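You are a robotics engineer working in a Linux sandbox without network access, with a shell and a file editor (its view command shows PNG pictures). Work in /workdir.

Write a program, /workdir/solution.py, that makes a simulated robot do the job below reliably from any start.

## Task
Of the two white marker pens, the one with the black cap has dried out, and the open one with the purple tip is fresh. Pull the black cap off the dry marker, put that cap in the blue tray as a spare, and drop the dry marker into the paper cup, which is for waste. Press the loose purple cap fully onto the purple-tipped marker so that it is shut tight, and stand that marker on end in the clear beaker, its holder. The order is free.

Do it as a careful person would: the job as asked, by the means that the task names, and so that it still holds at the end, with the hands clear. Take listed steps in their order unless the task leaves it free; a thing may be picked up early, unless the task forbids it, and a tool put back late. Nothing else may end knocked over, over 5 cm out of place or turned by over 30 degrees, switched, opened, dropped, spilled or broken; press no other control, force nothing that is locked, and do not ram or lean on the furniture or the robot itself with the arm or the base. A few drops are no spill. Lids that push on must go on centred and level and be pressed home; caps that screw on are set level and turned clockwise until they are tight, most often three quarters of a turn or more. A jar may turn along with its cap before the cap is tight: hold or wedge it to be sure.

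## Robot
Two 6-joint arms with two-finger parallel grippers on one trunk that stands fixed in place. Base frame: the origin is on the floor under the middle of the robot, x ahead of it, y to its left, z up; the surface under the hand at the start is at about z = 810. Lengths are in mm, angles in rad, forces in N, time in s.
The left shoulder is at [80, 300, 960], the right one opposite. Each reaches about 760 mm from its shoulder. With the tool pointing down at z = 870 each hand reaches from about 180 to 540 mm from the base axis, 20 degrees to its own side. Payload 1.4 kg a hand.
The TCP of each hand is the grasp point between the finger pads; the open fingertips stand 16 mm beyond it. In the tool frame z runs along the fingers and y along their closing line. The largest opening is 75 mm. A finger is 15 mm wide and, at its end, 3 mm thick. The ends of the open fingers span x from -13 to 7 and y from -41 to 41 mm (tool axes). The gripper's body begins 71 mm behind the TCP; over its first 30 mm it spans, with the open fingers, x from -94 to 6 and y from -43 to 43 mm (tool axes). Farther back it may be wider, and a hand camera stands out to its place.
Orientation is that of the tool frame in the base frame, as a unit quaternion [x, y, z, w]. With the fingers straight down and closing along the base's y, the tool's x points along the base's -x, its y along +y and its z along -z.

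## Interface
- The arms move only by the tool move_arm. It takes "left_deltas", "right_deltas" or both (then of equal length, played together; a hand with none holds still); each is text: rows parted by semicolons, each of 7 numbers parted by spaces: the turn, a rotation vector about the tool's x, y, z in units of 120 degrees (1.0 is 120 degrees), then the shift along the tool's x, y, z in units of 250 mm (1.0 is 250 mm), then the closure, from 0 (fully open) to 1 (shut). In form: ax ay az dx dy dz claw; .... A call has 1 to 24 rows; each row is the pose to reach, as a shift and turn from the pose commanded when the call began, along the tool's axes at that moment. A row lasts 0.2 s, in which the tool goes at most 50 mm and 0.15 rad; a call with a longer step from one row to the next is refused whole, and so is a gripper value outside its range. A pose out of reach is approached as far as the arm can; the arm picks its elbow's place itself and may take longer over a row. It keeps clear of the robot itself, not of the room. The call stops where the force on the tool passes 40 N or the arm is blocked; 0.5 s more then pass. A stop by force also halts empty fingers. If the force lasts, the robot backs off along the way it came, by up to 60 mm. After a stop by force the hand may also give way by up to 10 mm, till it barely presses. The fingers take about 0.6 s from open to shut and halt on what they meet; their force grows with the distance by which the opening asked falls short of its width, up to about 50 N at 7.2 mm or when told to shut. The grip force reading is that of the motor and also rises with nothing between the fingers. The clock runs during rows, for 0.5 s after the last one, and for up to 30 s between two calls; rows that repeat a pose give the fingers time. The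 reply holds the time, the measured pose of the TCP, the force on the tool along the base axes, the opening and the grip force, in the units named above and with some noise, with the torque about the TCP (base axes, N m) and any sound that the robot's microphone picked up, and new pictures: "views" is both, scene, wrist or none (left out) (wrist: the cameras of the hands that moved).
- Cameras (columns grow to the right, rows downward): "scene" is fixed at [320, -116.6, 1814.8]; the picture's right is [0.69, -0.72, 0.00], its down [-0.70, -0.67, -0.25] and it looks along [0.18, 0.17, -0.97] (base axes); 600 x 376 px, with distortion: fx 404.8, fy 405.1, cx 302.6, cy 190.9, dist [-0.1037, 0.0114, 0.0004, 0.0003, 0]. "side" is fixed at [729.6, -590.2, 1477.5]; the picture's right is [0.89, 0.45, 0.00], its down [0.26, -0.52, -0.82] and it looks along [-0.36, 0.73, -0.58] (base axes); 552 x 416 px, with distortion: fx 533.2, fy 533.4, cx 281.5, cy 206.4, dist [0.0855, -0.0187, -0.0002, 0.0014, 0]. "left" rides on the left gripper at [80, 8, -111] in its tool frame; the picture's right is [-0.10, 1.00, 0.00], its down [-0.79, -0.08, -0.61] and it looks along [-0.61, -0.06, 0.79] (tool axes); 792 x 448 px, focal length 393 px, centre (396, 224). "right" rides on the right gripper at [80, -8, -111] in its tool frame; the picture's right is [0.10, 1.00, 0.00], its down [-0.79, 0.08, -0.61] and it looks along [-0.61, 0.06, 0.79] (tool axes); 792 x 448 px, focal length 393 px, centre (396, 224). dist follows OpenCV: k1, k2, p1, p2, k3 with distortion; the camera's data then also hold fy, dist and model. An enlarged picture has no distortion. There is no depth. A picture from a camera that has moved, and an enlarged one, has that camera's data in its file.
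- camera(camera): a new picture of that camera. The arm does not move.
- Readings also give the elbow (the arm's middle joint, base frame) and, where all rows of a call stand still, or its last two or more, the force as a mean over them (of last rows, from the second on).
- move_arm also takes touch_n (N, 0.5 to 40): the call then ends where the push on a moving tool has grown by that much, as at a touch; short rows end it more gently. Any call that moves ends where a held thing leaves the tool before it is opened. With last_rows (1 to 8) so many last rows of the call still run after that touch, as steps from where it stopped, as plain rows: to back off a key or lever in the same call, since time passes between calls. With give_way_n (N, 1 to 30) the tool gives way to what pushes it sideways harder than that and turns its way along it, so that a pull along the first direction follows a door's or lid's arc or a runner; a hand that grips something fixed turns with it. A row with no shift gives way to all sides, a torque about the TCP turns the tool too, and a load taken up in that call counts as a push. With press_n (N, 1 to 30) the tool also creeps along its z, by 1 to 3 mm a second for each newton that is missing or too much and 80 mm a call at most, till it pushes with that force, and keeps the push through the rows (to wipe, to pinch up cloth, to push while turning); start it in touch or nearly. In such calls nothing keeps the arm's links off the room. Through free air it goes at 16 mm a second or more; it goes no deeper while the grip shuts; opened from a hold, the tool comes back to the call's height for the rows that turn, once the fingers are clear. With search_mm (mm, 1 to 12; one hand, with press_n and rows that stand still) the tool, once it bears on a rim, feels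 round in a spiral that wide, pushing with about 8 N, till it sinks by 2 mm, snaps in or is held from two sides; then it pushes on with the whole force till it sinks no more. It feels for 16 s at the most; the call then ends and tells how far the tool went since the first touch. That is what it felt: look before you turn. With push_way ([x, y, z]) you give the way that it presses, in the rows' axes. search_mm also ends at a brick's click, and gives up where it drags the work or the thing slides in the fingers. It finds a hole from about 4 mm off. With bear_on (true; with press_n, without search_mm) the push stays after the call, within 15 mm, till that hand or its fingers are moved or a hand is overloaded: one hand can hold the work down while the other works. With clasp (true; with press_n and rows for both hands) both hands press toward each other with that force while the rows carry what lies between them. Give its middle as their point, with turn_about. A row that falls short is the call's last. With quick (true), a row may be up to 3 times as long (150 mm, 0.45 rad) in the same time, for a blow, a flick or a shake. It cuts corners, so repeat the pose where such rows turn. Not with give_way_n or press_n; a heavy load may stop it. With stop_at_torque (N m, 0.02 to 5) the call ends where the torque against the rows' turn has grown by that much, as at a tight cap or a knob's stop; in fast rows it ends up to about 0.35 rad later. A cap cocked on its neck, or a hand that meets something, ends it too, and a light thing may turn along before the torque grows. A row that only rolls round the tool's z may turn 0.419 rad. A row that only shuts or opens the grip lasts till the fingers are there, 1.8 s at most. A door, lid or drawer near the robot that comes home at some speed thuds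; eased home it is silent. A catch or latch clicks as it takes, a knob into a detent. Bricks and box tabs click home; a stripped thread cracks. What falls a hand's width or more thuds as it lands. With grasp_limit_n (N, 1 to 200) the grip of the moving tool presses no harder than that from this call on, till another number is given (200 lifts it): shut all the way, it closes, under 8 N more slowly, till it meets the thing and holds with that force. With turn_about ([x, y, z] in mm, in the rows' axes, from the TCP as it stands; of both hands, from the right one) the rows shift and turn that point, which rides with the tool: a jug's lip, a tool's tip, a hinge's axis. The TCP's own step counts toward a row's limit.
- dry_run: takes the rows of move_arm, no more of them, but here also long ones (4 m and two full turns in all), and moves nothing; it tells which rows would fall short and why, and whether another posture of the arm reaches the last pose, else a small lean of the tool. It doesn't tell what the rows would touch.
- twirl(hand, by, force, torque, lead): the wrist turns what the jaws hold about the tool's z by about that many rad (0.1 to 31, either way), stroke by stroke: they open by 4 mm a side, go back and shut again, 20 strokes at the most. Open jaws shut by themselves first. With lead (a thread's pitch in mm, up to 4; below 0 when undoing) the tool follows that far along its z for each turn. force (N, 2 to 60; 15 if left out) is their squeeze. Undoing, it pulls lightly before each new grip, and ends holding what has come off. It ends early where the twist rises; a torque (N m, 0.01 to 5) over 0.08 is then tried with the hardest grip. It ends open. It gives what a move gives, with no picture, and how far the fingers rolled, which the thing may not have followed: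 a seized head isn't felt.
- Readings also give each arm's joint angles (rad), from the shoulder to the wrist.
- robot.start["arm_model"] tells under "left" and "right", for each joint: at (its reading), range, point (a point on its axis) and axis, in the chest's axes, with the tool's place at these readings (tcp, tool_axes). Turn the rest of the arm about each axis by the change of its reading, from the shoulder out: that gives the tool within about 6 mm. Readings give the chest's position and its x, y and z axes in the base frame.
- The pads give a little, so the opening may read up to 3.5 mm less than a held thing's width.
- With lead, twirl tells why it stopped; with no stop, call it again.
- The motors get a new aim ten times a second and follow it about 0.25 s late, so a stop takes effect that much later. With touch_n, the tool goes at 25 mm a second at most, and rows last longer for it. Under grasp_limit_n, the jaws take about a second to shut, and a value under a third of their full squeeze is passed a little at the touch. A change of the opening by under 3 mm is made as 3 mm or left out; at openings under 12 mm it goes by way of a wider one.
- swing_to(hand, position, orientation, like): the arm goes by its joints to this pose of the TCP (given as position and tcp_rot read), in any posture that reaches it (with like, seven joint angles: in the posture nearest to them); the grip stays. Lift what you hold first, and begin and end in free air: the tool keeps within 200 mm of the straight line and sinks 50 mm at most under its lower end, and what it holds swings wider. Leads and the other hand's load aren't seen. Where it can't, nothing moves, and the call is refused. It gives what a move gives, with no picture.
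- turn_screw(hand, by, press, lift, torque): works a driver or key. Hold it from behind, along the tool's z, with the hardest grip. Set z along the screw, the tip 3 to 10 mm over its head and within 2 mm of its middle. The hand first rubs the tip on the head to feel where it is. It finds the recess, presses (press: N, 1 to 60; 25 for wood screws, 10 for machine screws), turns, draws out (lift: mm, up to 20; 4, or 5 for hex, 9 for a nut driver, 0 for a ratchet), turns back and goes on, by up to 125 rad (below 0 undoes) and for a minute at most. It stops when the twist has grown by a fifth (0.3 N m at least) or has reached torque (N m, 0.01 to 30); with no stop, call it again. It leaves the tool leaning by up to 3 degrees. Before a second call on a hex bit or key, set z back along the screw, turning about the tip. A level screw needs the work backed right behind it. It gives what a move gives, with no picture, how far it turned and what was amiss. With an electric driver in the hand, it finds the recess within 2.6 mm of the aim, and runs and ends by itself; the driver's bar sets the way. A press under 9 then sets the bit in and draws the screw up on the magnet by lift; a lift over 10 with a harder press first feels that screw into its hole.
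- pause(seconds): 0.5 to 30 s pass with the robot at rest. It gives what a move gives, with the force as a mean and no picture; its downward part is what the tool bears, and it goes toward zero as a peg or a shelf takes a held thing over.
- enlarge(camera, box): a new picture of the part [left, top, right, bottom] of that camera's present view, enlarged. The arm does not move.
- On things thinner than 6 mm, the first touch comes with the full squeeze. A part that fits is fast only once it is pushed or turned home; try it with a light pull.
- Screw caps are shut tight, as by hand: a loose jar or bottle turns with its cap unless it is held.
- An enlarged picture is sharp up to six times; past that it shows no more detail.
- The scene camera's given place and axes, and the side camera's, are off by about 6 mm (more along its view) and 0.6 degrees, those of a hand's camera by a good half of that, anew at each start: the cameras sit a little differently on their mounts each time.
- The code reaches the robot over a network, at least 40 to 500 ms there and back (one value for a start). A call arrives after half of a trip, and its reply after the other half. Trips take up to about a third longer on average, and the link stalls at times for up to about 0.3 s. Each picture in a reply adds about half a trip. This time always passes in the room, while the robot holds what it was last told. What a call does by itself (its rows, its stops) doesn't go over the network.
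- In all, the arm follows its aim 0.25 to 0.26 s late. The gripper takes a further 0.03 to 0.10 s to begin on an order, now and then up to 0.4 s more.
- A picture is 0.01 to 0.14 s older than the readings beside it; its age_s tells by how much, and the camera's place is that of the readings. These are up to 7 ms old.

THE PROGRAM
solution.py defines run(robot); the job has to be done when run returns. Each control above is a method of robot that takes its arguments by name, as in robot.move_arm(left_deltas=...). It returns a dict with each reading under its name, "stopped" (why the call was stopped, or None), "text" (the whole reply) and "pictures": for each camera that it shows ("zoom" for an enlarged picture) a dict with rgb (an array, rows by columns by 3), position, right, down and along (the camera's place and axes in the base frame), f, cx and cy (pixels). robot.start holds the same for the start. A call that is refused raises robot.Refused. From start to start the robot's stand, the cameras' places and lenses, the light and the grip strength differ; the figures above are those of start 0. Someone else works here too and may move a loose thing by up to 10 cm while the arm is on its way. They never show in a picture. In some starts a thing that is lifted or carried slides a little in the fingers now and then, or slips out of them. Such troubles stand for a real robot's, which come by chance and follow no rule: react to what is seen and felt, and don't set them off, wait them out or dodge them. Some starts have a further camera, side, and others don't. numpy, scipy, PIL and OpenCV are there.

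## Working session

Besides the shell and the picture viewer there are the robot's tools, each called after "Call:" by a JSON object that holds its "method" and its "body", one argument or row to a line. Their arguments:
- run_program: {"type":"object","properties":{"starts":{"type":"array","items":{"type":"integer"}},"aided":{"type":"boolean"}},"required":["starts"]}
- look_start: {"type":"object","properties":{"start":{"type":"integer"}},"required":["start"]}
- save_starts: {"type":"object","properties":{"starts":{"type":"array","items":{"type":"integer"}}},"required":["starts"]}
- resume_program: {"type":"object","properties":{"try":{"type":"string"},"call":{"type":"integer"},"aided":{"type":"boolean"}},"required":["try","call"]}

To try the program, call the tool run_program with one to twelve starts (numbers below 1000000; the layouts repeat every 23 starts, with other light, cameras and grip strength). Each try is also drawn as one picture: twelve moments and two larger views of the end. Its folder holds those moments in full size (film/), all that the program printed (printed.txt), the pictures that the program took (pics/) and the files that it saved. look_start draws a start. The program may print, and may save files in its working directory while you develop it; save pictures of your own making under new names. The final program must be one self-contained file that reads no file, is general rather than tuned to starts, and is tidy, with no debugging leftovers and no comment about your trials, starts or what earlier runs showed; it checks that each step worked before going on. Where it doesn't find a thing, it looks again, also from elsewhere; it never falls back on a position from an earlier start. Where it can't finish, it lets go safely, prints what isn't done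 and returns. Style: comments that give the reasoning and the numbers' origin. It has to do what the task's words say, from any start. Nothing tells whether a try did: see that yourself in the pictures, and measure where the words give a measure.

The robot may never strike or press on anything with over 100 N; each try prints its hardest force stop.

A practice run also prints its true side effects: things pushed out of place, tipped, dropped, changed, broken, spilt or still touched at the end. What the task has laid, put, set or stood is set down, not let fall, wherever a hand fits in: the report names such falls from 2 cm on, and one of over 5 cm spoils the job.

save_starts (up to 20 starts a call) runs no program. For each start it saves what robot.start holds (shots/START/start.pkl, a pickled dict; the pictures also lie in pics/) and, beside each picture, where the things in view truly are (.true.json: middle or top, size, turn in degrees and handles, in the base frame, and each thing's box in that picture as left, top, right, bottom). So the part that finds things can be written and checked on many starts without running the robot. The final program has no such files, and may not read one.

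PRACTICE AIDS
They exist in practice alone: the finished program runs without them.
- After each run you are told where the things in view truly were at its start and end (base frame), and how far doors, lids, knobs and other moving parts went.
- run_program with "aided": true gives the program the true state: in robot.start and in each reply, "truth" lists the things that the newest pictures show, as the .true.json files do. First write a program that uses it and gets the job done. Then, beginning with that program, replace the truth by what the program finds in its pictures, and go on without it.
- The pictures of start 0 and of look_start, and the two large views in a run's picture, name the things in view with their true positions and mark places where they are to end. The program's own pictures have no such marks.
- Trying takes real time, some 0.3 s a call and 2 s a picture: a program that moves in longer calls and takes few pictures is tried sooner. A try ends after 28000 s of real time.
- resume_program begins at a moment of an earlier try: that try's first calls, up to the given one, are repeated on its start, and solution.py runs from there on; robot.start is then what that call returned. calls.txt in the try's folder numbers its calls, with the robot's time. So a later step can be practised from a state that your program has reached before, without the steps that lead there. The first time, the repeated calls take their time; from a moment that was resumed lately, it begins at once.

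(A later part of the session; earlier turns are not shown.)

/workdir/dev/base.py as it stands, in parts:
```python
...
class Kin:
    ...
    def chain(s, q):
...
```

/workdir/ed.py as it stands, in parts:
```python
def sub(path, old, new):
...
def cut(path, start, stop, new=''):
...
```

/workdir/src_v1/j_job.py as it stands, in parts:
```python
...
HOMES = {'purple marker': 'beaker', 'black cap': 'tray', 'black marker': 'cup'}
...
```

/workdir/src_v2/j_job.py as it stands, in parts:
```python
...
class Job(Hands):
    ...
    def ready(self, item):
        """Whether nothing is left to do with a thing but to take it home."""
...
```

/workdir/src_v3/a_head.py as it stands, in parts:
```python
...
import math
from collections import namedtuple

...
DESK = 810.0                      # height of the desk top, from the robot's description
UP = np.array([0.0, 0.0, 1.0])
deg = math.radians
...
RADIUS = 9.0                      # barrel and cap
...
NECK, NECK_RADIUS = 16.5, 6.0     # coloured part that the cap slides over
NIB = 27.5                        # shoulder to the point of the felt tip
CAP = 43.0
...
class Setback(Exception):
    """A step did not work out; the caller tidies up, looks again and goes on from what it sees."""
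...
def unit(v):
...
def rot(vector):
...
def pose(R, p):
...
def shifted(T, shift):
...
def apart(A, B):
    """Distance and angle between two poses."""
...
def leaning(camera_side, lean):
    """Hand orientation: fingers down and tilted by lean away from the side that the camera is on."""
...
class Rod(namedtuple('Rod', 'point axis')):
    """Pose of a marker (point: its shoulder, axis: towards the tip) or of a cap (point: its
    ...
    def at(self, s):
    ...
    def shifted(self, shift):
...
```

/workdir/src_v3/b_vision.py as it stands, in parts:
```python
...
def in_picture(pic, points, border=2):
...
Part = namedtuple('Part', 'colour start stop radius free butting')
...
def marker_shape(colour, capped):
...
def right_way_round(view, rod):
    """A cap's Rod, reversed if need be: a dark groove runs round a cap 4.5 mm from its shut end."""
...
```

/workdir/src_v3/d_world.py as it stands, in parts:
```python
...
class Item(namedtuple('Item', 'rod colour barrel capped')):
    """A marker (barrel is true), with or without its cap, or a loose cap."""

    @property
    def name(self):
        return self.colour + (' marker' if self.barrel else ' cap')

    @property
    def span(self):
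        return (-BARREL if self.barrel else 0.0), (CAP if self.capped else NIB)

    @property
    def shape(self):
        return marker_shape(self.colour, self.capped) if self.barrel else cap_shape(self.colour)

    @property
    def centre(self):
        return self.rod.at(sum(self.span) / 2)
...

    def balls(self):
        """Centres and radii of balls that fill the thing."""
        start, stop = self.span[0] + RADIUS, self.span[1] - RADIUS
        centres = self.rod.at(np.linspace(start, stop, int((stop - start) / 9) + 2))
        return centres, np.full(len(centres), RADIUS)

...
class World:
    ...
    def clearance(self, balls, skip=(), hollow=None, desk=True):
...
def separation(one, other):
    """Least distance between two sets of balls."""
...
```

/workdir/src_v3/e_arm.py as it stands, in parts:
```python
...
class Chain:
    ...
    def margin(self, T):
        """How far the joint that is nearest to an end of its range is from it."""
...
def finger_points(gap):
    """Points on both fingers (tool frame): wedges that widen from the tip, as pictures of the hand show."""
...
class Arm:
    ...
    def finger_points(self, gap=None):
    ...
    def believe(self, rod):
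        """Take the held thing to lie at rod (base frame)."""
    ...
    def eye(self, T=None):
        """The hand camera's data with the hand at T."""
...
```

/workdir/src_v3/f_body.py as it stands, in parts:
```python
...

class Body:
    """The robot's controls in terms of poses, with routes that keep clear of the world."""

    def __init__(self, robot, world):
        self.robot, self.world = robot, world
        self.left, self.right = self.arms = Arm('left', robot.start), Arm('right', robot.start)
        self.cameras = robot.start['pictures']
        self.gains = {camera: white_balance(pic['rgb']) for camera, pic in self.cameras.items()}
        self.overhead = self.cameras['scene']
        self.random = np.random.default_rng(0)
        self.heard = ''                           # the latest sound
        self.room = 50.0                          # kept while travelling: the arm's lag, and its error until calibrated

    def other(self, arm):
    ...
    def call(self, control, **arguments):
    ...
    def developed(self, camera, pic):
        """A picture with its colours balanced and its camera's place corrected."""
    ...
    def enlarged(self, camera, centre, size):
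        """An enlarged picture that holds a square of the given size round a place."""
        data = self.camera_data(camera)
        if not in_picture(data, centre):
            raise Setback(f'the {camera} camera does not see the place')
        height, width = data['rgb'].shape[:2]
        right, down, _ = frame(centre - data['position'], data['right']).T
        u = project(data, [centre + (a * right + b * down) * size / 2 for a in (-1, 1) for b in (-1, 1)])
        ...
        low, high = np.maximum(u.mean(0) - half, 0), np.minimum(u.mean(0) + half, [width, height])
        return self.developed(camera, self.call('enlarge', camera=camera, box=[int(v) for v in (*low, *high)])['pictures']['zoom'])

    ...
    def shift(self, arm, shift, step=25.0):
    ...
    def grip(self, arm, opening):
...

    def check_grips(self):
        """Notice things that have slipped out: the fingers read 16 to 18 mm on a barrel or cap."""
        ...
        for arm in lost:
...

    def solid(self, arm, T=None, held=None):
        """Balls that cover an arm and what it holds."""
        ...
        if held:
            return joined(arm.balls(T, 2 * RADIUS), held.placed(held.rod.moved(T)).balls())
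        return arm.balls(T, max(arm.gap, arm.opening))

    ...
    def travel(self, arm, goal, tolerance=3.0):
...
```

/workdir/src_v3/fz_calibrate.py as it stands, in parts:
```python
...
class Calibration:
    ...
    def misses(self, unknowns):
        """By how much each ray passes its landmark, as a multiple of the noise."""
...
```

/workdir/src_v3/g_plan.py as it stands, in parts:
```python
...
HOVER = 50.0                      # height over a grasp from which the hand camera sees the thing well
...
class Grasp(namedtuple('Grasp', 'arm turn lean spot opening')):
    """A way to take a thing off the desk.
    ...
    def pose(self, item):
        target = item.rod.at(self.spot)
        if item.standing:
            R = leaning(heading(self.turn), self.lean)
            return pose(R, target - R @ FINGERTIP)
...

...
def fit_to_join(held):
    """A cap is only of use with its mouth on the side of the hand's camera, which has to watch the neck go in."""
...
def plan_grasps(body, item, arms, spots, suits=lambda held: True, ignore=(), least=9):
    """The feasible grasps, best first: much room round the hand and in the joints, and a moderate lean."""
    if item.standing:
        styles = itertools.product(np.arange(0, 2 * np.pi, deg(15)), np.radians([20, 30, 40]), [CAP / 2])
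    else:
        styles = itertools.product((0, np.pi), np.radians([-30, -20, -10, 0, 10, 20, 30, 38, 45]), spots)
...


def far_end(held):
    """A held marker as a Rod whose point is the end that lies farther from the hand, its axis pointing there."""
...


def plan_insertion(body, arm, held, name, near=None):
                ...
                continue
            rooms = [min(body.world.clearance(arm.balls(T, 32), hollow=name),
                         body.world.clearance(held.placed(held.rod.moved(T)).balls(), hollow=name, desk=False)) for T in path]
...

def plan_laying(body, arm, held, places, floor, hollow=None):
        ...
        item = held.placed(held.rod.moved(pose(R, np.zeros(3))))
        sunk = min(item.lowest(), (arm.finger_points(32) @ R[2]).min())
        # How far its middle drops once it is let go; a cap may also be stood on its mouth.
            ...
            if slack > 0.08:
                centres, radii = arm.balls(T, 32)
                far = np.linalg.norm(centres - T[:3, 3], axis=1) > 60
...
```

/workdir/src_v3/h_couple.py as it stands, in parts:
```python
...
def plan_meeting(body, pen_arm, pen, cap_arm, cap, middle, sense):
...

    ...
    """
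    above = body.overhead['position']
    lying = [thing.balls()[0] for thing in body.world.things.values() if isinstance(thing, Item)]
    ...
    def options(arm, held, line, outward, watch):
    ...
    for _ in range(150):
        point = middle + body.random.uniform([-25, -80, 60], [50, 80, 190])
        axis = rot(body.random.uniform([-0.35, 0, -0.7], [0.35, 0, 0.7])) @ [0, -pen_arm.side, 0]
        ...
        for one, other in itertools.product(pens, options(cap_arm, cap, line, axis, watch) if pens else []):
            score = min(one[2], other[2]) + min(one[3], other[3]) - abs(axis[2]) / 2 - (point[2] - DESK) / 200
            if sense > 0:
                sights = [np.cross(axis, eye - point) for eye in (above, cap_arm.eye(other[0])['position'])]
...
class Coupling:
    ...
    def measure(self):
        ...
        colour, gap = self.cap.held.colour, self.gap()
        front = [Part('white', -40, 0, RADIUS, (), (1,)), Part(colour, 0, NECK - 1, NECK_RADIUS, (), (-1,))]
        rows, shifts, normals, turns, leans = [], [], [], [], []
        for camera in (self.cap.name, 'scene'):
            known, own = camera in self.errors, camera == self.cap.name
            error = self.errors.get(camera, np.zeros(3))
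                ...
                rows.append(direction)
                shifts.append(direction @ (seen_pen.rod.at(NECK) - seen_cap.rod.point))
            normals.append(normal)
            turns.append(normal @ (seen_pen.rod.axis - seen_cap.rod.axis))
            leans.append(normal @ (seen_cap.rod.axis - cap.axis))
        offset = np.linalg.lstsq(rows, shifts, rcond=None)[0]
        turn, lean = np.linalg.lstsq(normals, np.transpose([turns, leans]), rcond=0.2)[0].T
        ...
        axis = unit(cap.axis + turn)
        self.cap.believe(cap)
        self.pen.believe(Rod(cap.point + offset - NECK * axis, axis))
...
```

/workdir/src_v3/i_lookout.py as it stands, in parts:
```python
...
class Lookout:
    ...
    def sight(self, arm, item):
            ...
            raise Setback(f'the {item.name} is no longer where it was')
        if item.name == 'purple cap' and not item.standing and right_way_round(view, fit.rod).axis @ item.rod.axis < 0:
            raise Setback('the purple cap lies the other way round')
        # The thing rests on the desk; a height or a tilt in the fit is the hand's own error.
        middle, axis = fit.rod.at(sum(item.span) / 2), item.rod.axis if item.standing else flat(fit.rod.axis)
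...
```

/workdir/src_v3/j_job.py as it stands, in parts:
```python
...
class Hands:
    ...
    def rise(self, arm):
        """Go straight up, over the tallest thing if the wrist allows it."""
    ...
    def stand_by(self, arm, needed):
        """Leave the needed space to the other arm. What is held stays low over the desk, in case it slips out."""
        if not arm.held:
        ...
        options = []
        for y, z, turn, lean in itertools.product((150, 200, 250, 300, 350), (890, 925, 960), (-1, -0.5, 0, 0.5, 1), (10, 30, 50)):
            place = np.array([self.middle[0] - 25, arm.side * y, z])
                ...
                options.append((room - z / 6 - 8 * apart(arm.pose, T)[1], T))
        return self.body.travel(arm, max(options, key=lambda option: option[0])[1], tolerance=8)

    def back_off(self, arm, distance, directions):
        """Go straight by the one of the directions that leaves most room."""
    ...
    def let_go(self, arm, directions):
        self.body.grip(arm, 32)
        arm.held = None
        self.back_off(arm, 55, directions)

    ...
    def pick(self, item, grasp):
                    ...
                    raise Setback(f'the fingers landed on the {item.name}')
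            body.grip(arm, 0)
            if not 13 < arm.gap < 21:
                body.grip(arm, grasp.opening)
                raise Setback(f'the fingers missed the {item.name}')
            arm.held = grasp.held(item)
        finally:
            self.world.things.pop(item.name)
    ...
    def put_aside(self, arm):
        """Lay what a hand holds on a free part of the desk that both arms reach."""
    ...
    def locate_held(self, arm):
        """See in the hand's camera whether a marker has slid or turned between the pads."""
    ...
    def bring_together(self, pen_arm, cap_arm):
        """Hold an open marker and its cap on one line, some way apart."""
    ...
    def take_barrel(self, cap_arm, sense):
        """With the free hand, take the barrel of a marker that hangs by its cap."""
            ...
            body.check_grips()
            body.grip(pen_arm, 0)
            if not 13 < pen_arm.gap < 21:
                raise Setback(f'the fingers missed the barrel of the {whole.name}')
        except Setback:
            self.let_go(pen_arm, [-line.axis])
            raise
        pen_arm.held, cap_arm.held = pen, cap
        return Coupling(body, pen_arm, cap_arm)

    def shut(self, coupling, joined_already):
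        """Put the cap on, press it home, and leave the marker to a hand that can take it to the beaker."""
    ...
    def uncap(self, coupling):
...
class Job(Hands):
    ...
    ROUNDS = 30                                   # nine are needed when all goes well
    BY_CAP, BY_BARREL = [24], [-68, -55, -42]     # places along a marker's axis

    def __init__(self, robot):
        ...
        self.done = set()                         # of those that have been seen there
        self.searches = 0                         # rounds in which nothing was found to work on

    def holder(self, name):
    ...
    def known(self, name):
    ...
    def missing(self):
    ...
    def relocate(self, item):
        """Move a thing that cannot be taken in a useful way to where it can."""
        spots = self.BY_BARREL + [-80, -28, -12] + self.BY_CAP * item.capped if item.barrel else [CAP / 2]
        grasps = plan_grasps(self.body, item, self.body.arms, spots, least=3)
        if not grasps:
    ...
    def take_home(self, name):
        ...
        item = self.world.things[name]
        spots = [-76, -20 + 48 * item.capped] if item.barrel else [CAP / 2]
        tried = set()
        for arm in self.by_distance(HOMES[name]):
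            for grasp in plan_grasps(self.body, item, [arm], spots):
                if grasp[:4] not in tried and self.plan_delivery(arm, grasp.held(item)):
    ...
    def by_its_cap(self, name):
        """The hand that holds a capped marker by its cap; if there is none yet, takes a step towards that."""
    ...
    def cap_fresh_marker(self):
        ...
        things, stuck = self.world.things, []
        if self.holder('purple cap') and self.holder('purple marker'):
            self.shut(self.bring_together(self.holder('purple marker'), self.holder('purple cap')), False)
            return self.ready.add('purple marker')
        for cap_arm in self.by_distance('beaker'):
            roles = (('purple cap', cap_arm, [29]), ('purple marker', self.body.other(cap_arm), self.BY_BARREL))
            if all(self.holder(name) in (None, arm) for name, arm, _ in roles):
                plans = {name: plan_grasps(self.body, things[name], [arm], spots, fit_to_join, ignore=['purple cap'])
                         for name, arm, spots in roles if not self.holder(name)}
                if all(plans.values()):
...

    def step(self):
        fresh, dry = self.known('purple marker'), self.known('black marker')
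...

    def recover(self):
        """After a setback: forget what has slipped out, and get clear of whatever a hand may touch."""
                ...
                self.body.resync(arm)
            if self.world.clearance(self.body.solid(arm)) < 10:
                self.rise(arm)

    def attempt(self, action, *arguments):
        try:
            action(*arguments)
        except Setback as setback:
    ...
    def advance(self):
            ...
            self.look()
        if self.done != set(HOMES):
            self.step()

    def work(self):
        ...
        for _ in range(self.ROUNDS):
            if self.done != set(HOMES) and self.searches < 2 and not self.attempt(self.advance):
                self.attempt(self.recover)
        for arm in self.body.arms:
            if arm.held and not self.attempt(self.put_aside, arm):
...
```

```bash
cd /workdir && cat > /tmp/e1.py <<'EOF'
from ed import *
sub('a', 'from collections import namedtuple', 'from collections import Counter, namedtuple')
# width of a held thing
sub('d', '''    def balls(self):
        """Centres and radii of balls that fill the thing."""''', '''    @property
    def width(self):
        """Of a held thing: its size between the pads."""
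        return CAP if abs(self.rod.axis[1]) > 0.7 else 2 * RADIUS

    def balls(self):
        """Centres and radii of balls that fill the thing."""''')
sub('f', '''        if not in_picture(data, centre):
            raise Setback(f'the {camera} camera does not see the place')
''', '')
sub('f', '''        return self.developed(camera, self.call('enlarge\'''', '''        if (high - low).min() < 20 or (centre - data['position']) @ data['along'] < 20:
            raise Setback(f'the {camera} camera does not see the place')
        return self.developed(camera, self.call('enlarge\'''')
sub('f', '''    def check_grips(self):''', '''    def seize(self, arm, held):
        """Shut the fingers on a thing (tool frame), and open them again if their gap shows that they have missed it."""
        opening = arm.opening
        self.grip(arm, 0)
        if not held.width - 5 < arm.gap < held.width + 3:         # the pads give by up to 3.5 mm
            self.grip(arm, opening)
            raise Setback(f'the fingers missed the {held.name}')
        arm.held = held

    def release(self, arm):
        self.grip(arm, max(arm.opening, (arm.held.width if arm.held else 2 * RADIUS) + PLAY))
        arm.held = None

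    def check_grips(self):''')
sub('f', 'arm.balls(T, 2 * RADIUS), held', 'arm.balls(T, held.width), held')
sub('f', '''class Body:''', '''PLAY = 14.0                       # opening beyond a thing's width that frees it


class Body:''')
sub('f', '''        self.room = 50.0 ''', '''        self.misses = Counter()                   # how often each kind of grasp has failed
        self.room = 50.0 ''')
# grasps
cut('g', '''    if item.standing:
        styles =''', '''def far_end''', '''    leans = np.radians([-30, -20, -10, 0, 10, 20, 30, 38, 45])
    if item.standing:
        styles = list(itertools.product(np.arange(0, 2 * np.pi, deg(15)), np.radians([20, 30, 40]), [CAP / 2], (42, 32)))
    else:
        styles = list(itertools.product((0, np.pi), leans, spots if item.barrel else [CAP / 2], (42, 32)))
        if not item.barrel:                       # a cap that has rolled up against something can be taken by its ends
            styles += itertools.product((-np.pi / 2, np.pi / 2), [deg(-40), *leans], [CAP / 2], [62])
    found = []
    for arm, style in itertools.product(arms, styles):
        grasp = Grasp(arm, *style)
        T, held = grasp.pose(item), grasp.held(item)
        slack = min(arm.chain.margin(T), arm.chain.margin(shifted(T, HOVER * UP)))
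        if slack < 0.1 or not suits(held):
            continue
        room = grasp.room(body.world, item, ignore)
        if room > least:
            awkward = abs(grasp.lean - deg(30) * item.standing) + (held.width == CAP) + 0.3 * body.misses[grasp[:4]]
            found.append((min(room, 30) / 20 + min(slack, 0.35) / 0.35 + (grasp.opening - held.width) / 40 - awkward, grasp))
    return [grasp for _, grasp in sorted(found, key=lambda f: -f[0])]


''')
sub('g', '''    """The feasible grasps, best first: much room round the hand and in the joints, and a moderate lean."""''',
'''    """The feasible grasps, best first: much room round the hand and in the joints, and a moderate lean.

    A marker is taken at one of the spots along its axis, a cap by its middle.
    """''')
sub('g', 'arm.balls(T, 32), hollow=name', 'arm.balls(T, held.width + PLAY), hollow=name')
sub('g', 'arm.finger_points(32)', 'arm.finger_points(held.width + PLAY)')
sub('g', 'centres, radii = arm.balls(T, 32)', 'centres, radii = arm.balls(T, held.width + PLAY)')
# coupling
sub('h', 'uniform([-25, -80, 60], [50, 80, 190])', 'uniform([-15, -80, 60], [80, 80, 190])')
sub('h', '''            score = min(one[2], other[2]) + min(one[3], other[3]) - abs(axis[2]) / 2 - (point[2] - DESK) / 200
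''', '''            # Low and far from the desk's front edge is best, in case something slips out.
            score = min(one[2], other[2]) + min(one[3], other[3]) - abs(axis[2]) / 2 + (point[0] - point[2]) / 200
''')
sub('h', '''        front = [Part('white', -40, 0, RADIUS, (), (1,)), Part(colour, 0, NECK - 1, NECK_RADIUS, (), (-1,))]
        rows, shifts, normals, turns, leans = [], [], [], [], []
        for camera in (self.cap.name, 'scene'):
''', '''        barrel, neck, nib = marker_shape(colour, False)
        front = [barrel._replace(start=-40, free=()), neck] + [nib] * bool(gap > NIB + 3)
        # If the cap was taken lying down, the marker only enters the hand camera's picture when it is near.
        in_sight = gap < NIB + 15 or in_picture(self.cap.eye(), pen.at(-8))
        prior = pen.at(NECK) - cap.point
        rows, shifts, normals, turns, leans = [], [], [], [], []
        for camera in (self.cap.name, 'scene') if in_sight else ('scene',):
''')
sub('h', "shifts.append(direction @ (seen_pen.rod.at(NECK) - seen_cap.rod.point))", "shifts.append(direction @ (seen_pen.rod.at(NECK) - seen_cap.rod.point - prior))")
sub('h', "turns.append(normal @ (seen_pen.rod.axis - seen_cap.rod.axis))", "turns.append(normal @ (seen_pen.rod.axis - seen_cap.rod.axis - pen.axis + cap.axis))")
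cut('h', "        offset = np.linalg.lstsq(rows", "        self.cap.believe(cap)", '''        offset = prior + np.linalg.lstsq(rows, shifts, rcond=None)[0]
        turn, lean = np.linalg.lstsq(normals, np.transpose([turns, leans]), rcond=0.2)[0].T
        in_hand = self.errors[self.cap.name] if in_sight else np.zeros(3)
        self.errors = {camera: error - in_hand for camera, error in self.errors.items()}
        cap, axis = Rod(cap.point + in_hand, unit(cap.axis + lean)), unit(pen.axis + lean + turn)
''')
sub('i', '''        if item.name == 'purple cap' and not item.standing and right_way_round(view, fit.rod).axis @ item.rod.axis < 0:
            raise Setback('the purple cap lies the other way round')
''', '')
EOF
python /tmp/e1.py && sed -n 62,105p src/h_couple.py
```

```text
        self.errors = {}                          # by camera: where it shows the cap, less where that is thought to be
        self.mark_rest()

    def mark_rest(self):
        """Note the poses, and the commands' lead over them, while the hands bear no load."""
        self.line, self.rest, self.closing = self.cap.carried().rod, self.cap.pose.copy(), self.pen.pose[:3, 1].copy()
        self.lead = {arm: arm.angles(arm.command) - arm.angles(arm.pose) for arm in (self.pen, self.cap)}

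    def misfit(self):
        """The gap from shoulder to mouth, and how far the neck's end is off the cap's axis."""
        pen, cap = self.pen.carried().rod, self.cap.carried().rod
        aside = pen.at(NECK) - cap.point
        return (cap.point - pen.point) @ cap.axis, aside - (aside @ cap.axis) * cap.axis

    def gap(self):
        return self.misfit()[0]

    def measure(self):
        """Find from two cameras how the marker lies relative to the cap.

        Each camera sees both from the same wrong place, so its own error drops out of the difference.
        """
        pen, cap = self.pen.carried().rod, self.cap.carried().rod
        colour, gap = self.cap.held.colour, self.gap()
        barrel, neck, nib = marker_shape(colour, False)
        front = [barrel._replace(start=-40, free=()), neck] + [nib] * bool(gap > NIB + 3)
        # If the cap was taken lying down, the marker only enters the hand camera's picture when it is near.
        in_sight = gap < NIB + 15 or in_picture(self.cap.eye(), pen.at(-8))
        prior = pen.at(NECK) - cap.point
        rows, shifts, normals, turns, leans = [], [], [], [], []
        for camera in (self.cap.name, 'scene') if in_sight else ('scene',):
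            known, own = camera in self.errors, camera == self.cap.name
            error = self.errors.get(camera, np.zeros(3))
            centres, radii = self.pen.balls(self.pen.pose) if own else self.body.blockers()
            view = self.body.close_up(camera, (pen.at(-35) + cap.at(CAP)) / 2 + error, gap + (110 if known else 135))
            doubt = Doubt(10 if known else 24, None, 4 if own else 1, 0.02, 0.11)
            # The pads hold the cap square to the closing line, which is the turn that the hand's camera would see.
            in_hand = Doubt(4 if known else 14, None, 3, 0.03, 0)
            seen_cap = fit_rod(view, cap_shape(colour), cap.shifted(error), in_hand if own else doubt, (centres + error, radii))
            error = seen_cap.rod.point - cap.point
            seen_pen = fit_rod(view, front, pen.shifted(error), doubt, (centres + error, radii))
            if min(seen_cap.quality, seen_pen.quality) < 0.35:
                self.errors = {}
                raise Setback(f'the {camera} camera does not show marker and cap clearly')
```

```bash
cd /workdir && cat > /tmp/e2.py <<'EOF'
from ed import *
cut('j', "        for y, z, turn, lean in itertools.product((150,", "        return self.body.travel(arm, max(options", '''        for x, y, z, turn, lean in itertools.product((-25, 15, 55), (150, 200, 250, 300, 350), (890, 925, 960),
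                                                     (-1, -0.5, 0, 0.5, 1), (10, 30, 50)):
            place = np.array([self.middle[0] + x, arm.side * y, z])
            T = pose(leaning(rot(turn * UP) @ (arm.chain.foot - place), deg(lean)), place)
            if arm.chain.margin(T) > 0.15:
                balls = self.body.solid(arm, T)
                room = min(self.world.clearance(balls), separation(balls, needed) - 30, 40)
                options.append((room + x / 6 - z / 6 - 8 * apart(arm.pose, T)[1], T))
''')
sub('j', "What is held stays low over the desk, in case it slips out.", "What is held stays low and well over the desk, in case it slips out.")
sub('j', '''        self.body.grip(arm, 32)
        arm.held = None
        self.back_off(arm, 55, directions)''', '''        self.body.release(arm)
        self.back_off(arm, 55, directions)''')
sub('j', '''        self.body.grip(arm, 32)
        arm.held = None
        self.body.shift(arm, height * UP, step=15)''', '''        self.body.release(arm)
        self.body.shift(arm, height * UP, step=15)''')
sub('j', '''            body.grip(arm, 0)
            if not 13 < arm.gap < 21:
                body.grip(arm, grasp.opening)
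                raise Setback(f'the fingers missed the {item.name}')
            arm.held = grasp.held(item)
        finally:''', '''            body.seize(arm, grasp.held(item))
        except Setback:
            body.misses[grasp[:4]] += 1
            raise
        finally:''')
sub('j', '''            body.grip(pen_arm, 0)
            if not 13 < pen_arm.gap < 21:
                raise Setback(f'the fingers missed the barrel of the {whole.name}')
''', '''            body.seize(pen_arm, pen)
''')
sub('j', "        pen_arm.held, cap_arm.held = pen, cap\n", "        cap_arm.held = cap\n")
sub('j', '''        spots = self.BY_BARREL + [-80, -28, -12] + self.BY_CAP * item.capped if item.barrel else [CAP / 2]
        grasps = plan_grasps(self.body, item, self.body.arms, spots, least=3)''', '''        grasps = plan_grasps(self.body, item, self.body.arms, self.BY_BARREL + [-80, -28, -12] + self.BY_CAP * item.capped, least=3)''')
sub('j', '''        spots = [-76, -20 + 48 * item.capped] if item.barrel else [CAP / 2]
''', '')
sub('j', "for grasp in plan_grasps(self.body, item, [arm], spots):", "for grasp in plan_grasps(self.body, item, [arm], [-76, 28 if item.capped else -20]):")
sub('j', '''            roles = (('purple cap', cap_arm, [29]), ('purple marker', self.body.other(cap_arm), self.BY_BARREL))
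            if all(self.holder(name) in (None, arm) for name, arm, _ in roles):
                plans = {name: plan_grasps(self.body, things[name], [arm], spots, fit_to_join, ignore=['purple cap'])
                         for name, arm, spots in roles if not self.holder(name)}''', '''            roles = {'purple cap': cap_arm, 'purple marker': self.body.other(cap_arm)}
            if all(self.holder(name) in (None, arm) for name, arm in roles.items()):
                plans = {name: plan_grasps(self.body, things[name], [arm], self.BY_BARREL, fit_to_join, ignore=['purple cap'])
                         for name, arm in roles.items() if not self.holder(name)}''')
sub('j', '''        if self.holder('purple cap') and self.holder('purple marker'):
            self.shut(''', '''        cap_arm = self.holder('purple cap')
        if cap_arm and not fit_to_join(cap_arm.held):
            return self.put_aside(cap_arm)
        if cap_arm and self.holder('purple marker'):
            self.shut(''')
sub('j', "self.bring_together(self.holder('purple marker'), self.holder('purple cap'))", "self.bring_together(self.holder('purple marker'), cap_arm)")
cut('j', "    def step(self):", "    def recover(self):", '''    def secure_fresh_cap(self):
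        """A cap that is on its marker, but is not known to be home, is pressed home."""
        arm = self.by_its_cap('purple marker')
        if arm:
            self.shut(self.take_barrel(arm, 1), True)
            self.ready.add('purple marker')

    def uncap_dry_marker(self):
        arm = self.by_its_cap('black marker')
        if arm:
            self.uncap(self.take_barrel(arm, -1))

    def choices(self):
        """The steps that could be taken now, the most obvious first."""
        things, fresh, dry = self.world.things, self.known('purple marker'), self.known('black marker')
        if fresh and not fresh.capped:
            self.ready.discard('purple marker')
        if dry and not dry.capped or self.holder('black cap'):
            self.ready |= {'black marker', 'black cap'}
        held = [arm.held for arm in self.body.arms if arm.held]
        for item in held or [thing for thing in things.values() if isinstance(thing, Item)]:
            if item.name in self.ready and HOMES[item.name] in things:
                yield functools.partial(self.take_home, item.name)
        colours = {item.colour for item in held} or {'purple', 'black'}
        if fresh and 'purple' in colours and 'beaker' in things and 'purple marker' not in self.ready:
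            if fresh.capped:
                yield self.secure_fresh_cap
            elif self.known('purple cap'):
                yield self.cap_fresh_marker
        if dry and dry.capped and 'black' in colours and 'cup' in things and 'tray' in things:
            yield self.uncap_dry_marker
        for item in held:
            yield functools.partial(self.put_aside, self.holder(item.name))

''')
sub('j', '''            if self.world.clearance(self.body.solid(arm)) < 10:
                self.rise(arm)
''', '''            if self.world.clearance(self.body.solid(arm)) < 10:
                self.rise(arm)
        for arm in self.body.arms:
            if arm.held and arm.held.barrel:
                self.locate_held(arm)
''')
sub('j', '''        if self.done != set(HOMES):
            self.step()
''', '''        choices = list(self.choices())
        if choices:                               # a step that has failed twice in a row gives way to the next
            choices[self.streak // 2 % len(choices)]()
        elif self.done != set(HOMES):
            self.streak += 2                      # this was a whole search, which is not worth as many repeats
            raise Setback('not found: ' + ', '.join(self.missing()))
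''')
sub('j', '''            if self.done != set(HOMES) and self.searches < 2 and not self.attempt(self.advance):
                self.attempt(self.recover)
''', '''            if self.done == set(HOMES) or self.streak >= self.PATIENCE:
                break
            self.streak = 0 if self.attempt(self.advance) else self.streak + 1
            if self.streak:
                self.attempt(self.recover)
''')
sub('j', "        self.searches = 0                         # rounds in which nothing was found to work on\n", "        self.streak = 0                           # setbacks since the last step that worked\n")
sub('j', "    BY_CAP, BY_BARREL =", "    PATIENCE = 8                                  # setbacks in a row after which the job is given up\n    BY_CAP, BY_BARREL =")
EOF
python /tmp/e2.py && sh mk.sh dev/truth.py dev/chaos.py && python -c "
import sys; sys.path.insert(0,'/tmp'); import sol" && sed -n '/^class Job/,$p' src/j_job.py | sed -n '1,20p'; cat dev/t_q.py | head -30; ls dev
```

```text
class Job(Hands):
    """Looks, takes the step that is due, and looks again, so that a setback only costs a round."""

    ROUNDS = 30                                   # nine are needed when all goes well
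    PATIENCE = 8                                  # setbacks in a row after which the job is given up
    BY_CAP, BY_BARREL = [24], [-68, -55, -42]     # places along a marker's axis

    def __init__(self, robot):
        super().__init__(robot)
        self.ready = set()                        # names of the things that only have to be taken home
        self.done = set()                         # of those that have been seen there
        self.streak = 0                           # setbacks since the last step that worked

    def holder(self, name):
        return next((arm for arm in self.body.arms if arm.held and arm.held.name == name), None)

    def known(self, name):
        return self.holder(name).held if self.holder(name) else self.world.things.get(name)

    def wanted(self):
"""Quality of overhead fits on the true things, old and new."""
import sys, json, glob, pickle
sys.path.insert(0, '/tmp')
import sol, sol_old, numpy as np, cv2
np.set_printoptions(precision=2, suppress=True, linewidth=200)
def load(f):
    pic = {k: np.array(v) if isinstance(v, list) else v for k, v in json.load(open(f)).items()}
    pic['rgb'] = np.ascontiguousarray(cv2.imread(f[:-4] + 'png')[:, :, ::-1])
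    return pic
for run in sorted(glob.glob('runs/01[69]*') + glob.glob('runs/022*')):
    s = int(run.split('start')[1]); th = json.load(open(f'shots/{s}/pics/000_scene.true.json'))['things']
    T = lambda n: sorted([np.array(t['centre']) for t in th if t['name'] == n], key=lambda c: c[1])
    g = sol.white_balance(load(f'{run}/pics/000_scene.json')['rgb'])
    zooms = [p for p in map(load, sorted(glob.glob(f'{run}/pics/*zoom.json'))[:10]) if p['position'][2] > 1600]
    out = []
    for name, c in (('pm', T('marker')[0]), ('bm', T('marker')[1] + [0, -8, 0]), ('pc', T('marker cap')[0])):
        best = min(zooms, key=lambda p: np.linalg.norm(sol.project(p, c) - np.array(p['rgb'].shape[1::-1]) / 2))
        qs = []
        for m, pic in ((sol_old, best), (sol, {**best, 'rgb': best['rgb'] * g})):
            ax = np.array([0, -1., 0])
            if name == 'pc':
                items = [m.Item(m.Rod(c - [0, 0, 21], m.UP), 'purple', False, True)] + [m.Item(m.Rod(np.r_[c[:2], 819] - 21 * m.heading(a), m.heading(a)), 'purple', False, True) for a in np.arange(6) * np.pi / 6]
            else:
                items = [m.Item(m.Rod(c + (31.5 if name == 'pm' else 23.5) * ax, ax), 'purple' if name == 'pm' else 'black', True, k) for k in (name == 'bm', name != 'bm')]
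            view = m.View(pic, c, 200)
            q = [m.fit_rod(view, it.shape, it.rod, m.Doubt(22, m.UP, 0.3, 0.005, 0.0 if it.standing else 0.14)).quality for it in items]
            qs.append('%.2f/%.2f' % (q[0], max(q[1:])))
        out.append(name + ' ' + ' -> '.join(qs))
    print(run[5:], ' | '.join(out))
base.py
cam.py
chaos.py
dbg.py
exp1.py
exp10.py
exp11.py
exp12.py
exp13.py
exp14.py
exp2.py
exp3.py
exp4.py
exp5.py
exp6.py
exp7.py
exp8.py
exp9.py
feas.py
mot.py
res12.py
show.py
t_cal.py
t_cal2.py
t_cal3.py
t_cal4.py
t_cal5.py
t_crops.py
t_ends.py
t_fit.py
t_gain.py
t_groove.py
t_homes.py
t_kin.py
t_q.py
t_stiff.py
t_survey.py
truth.py
```

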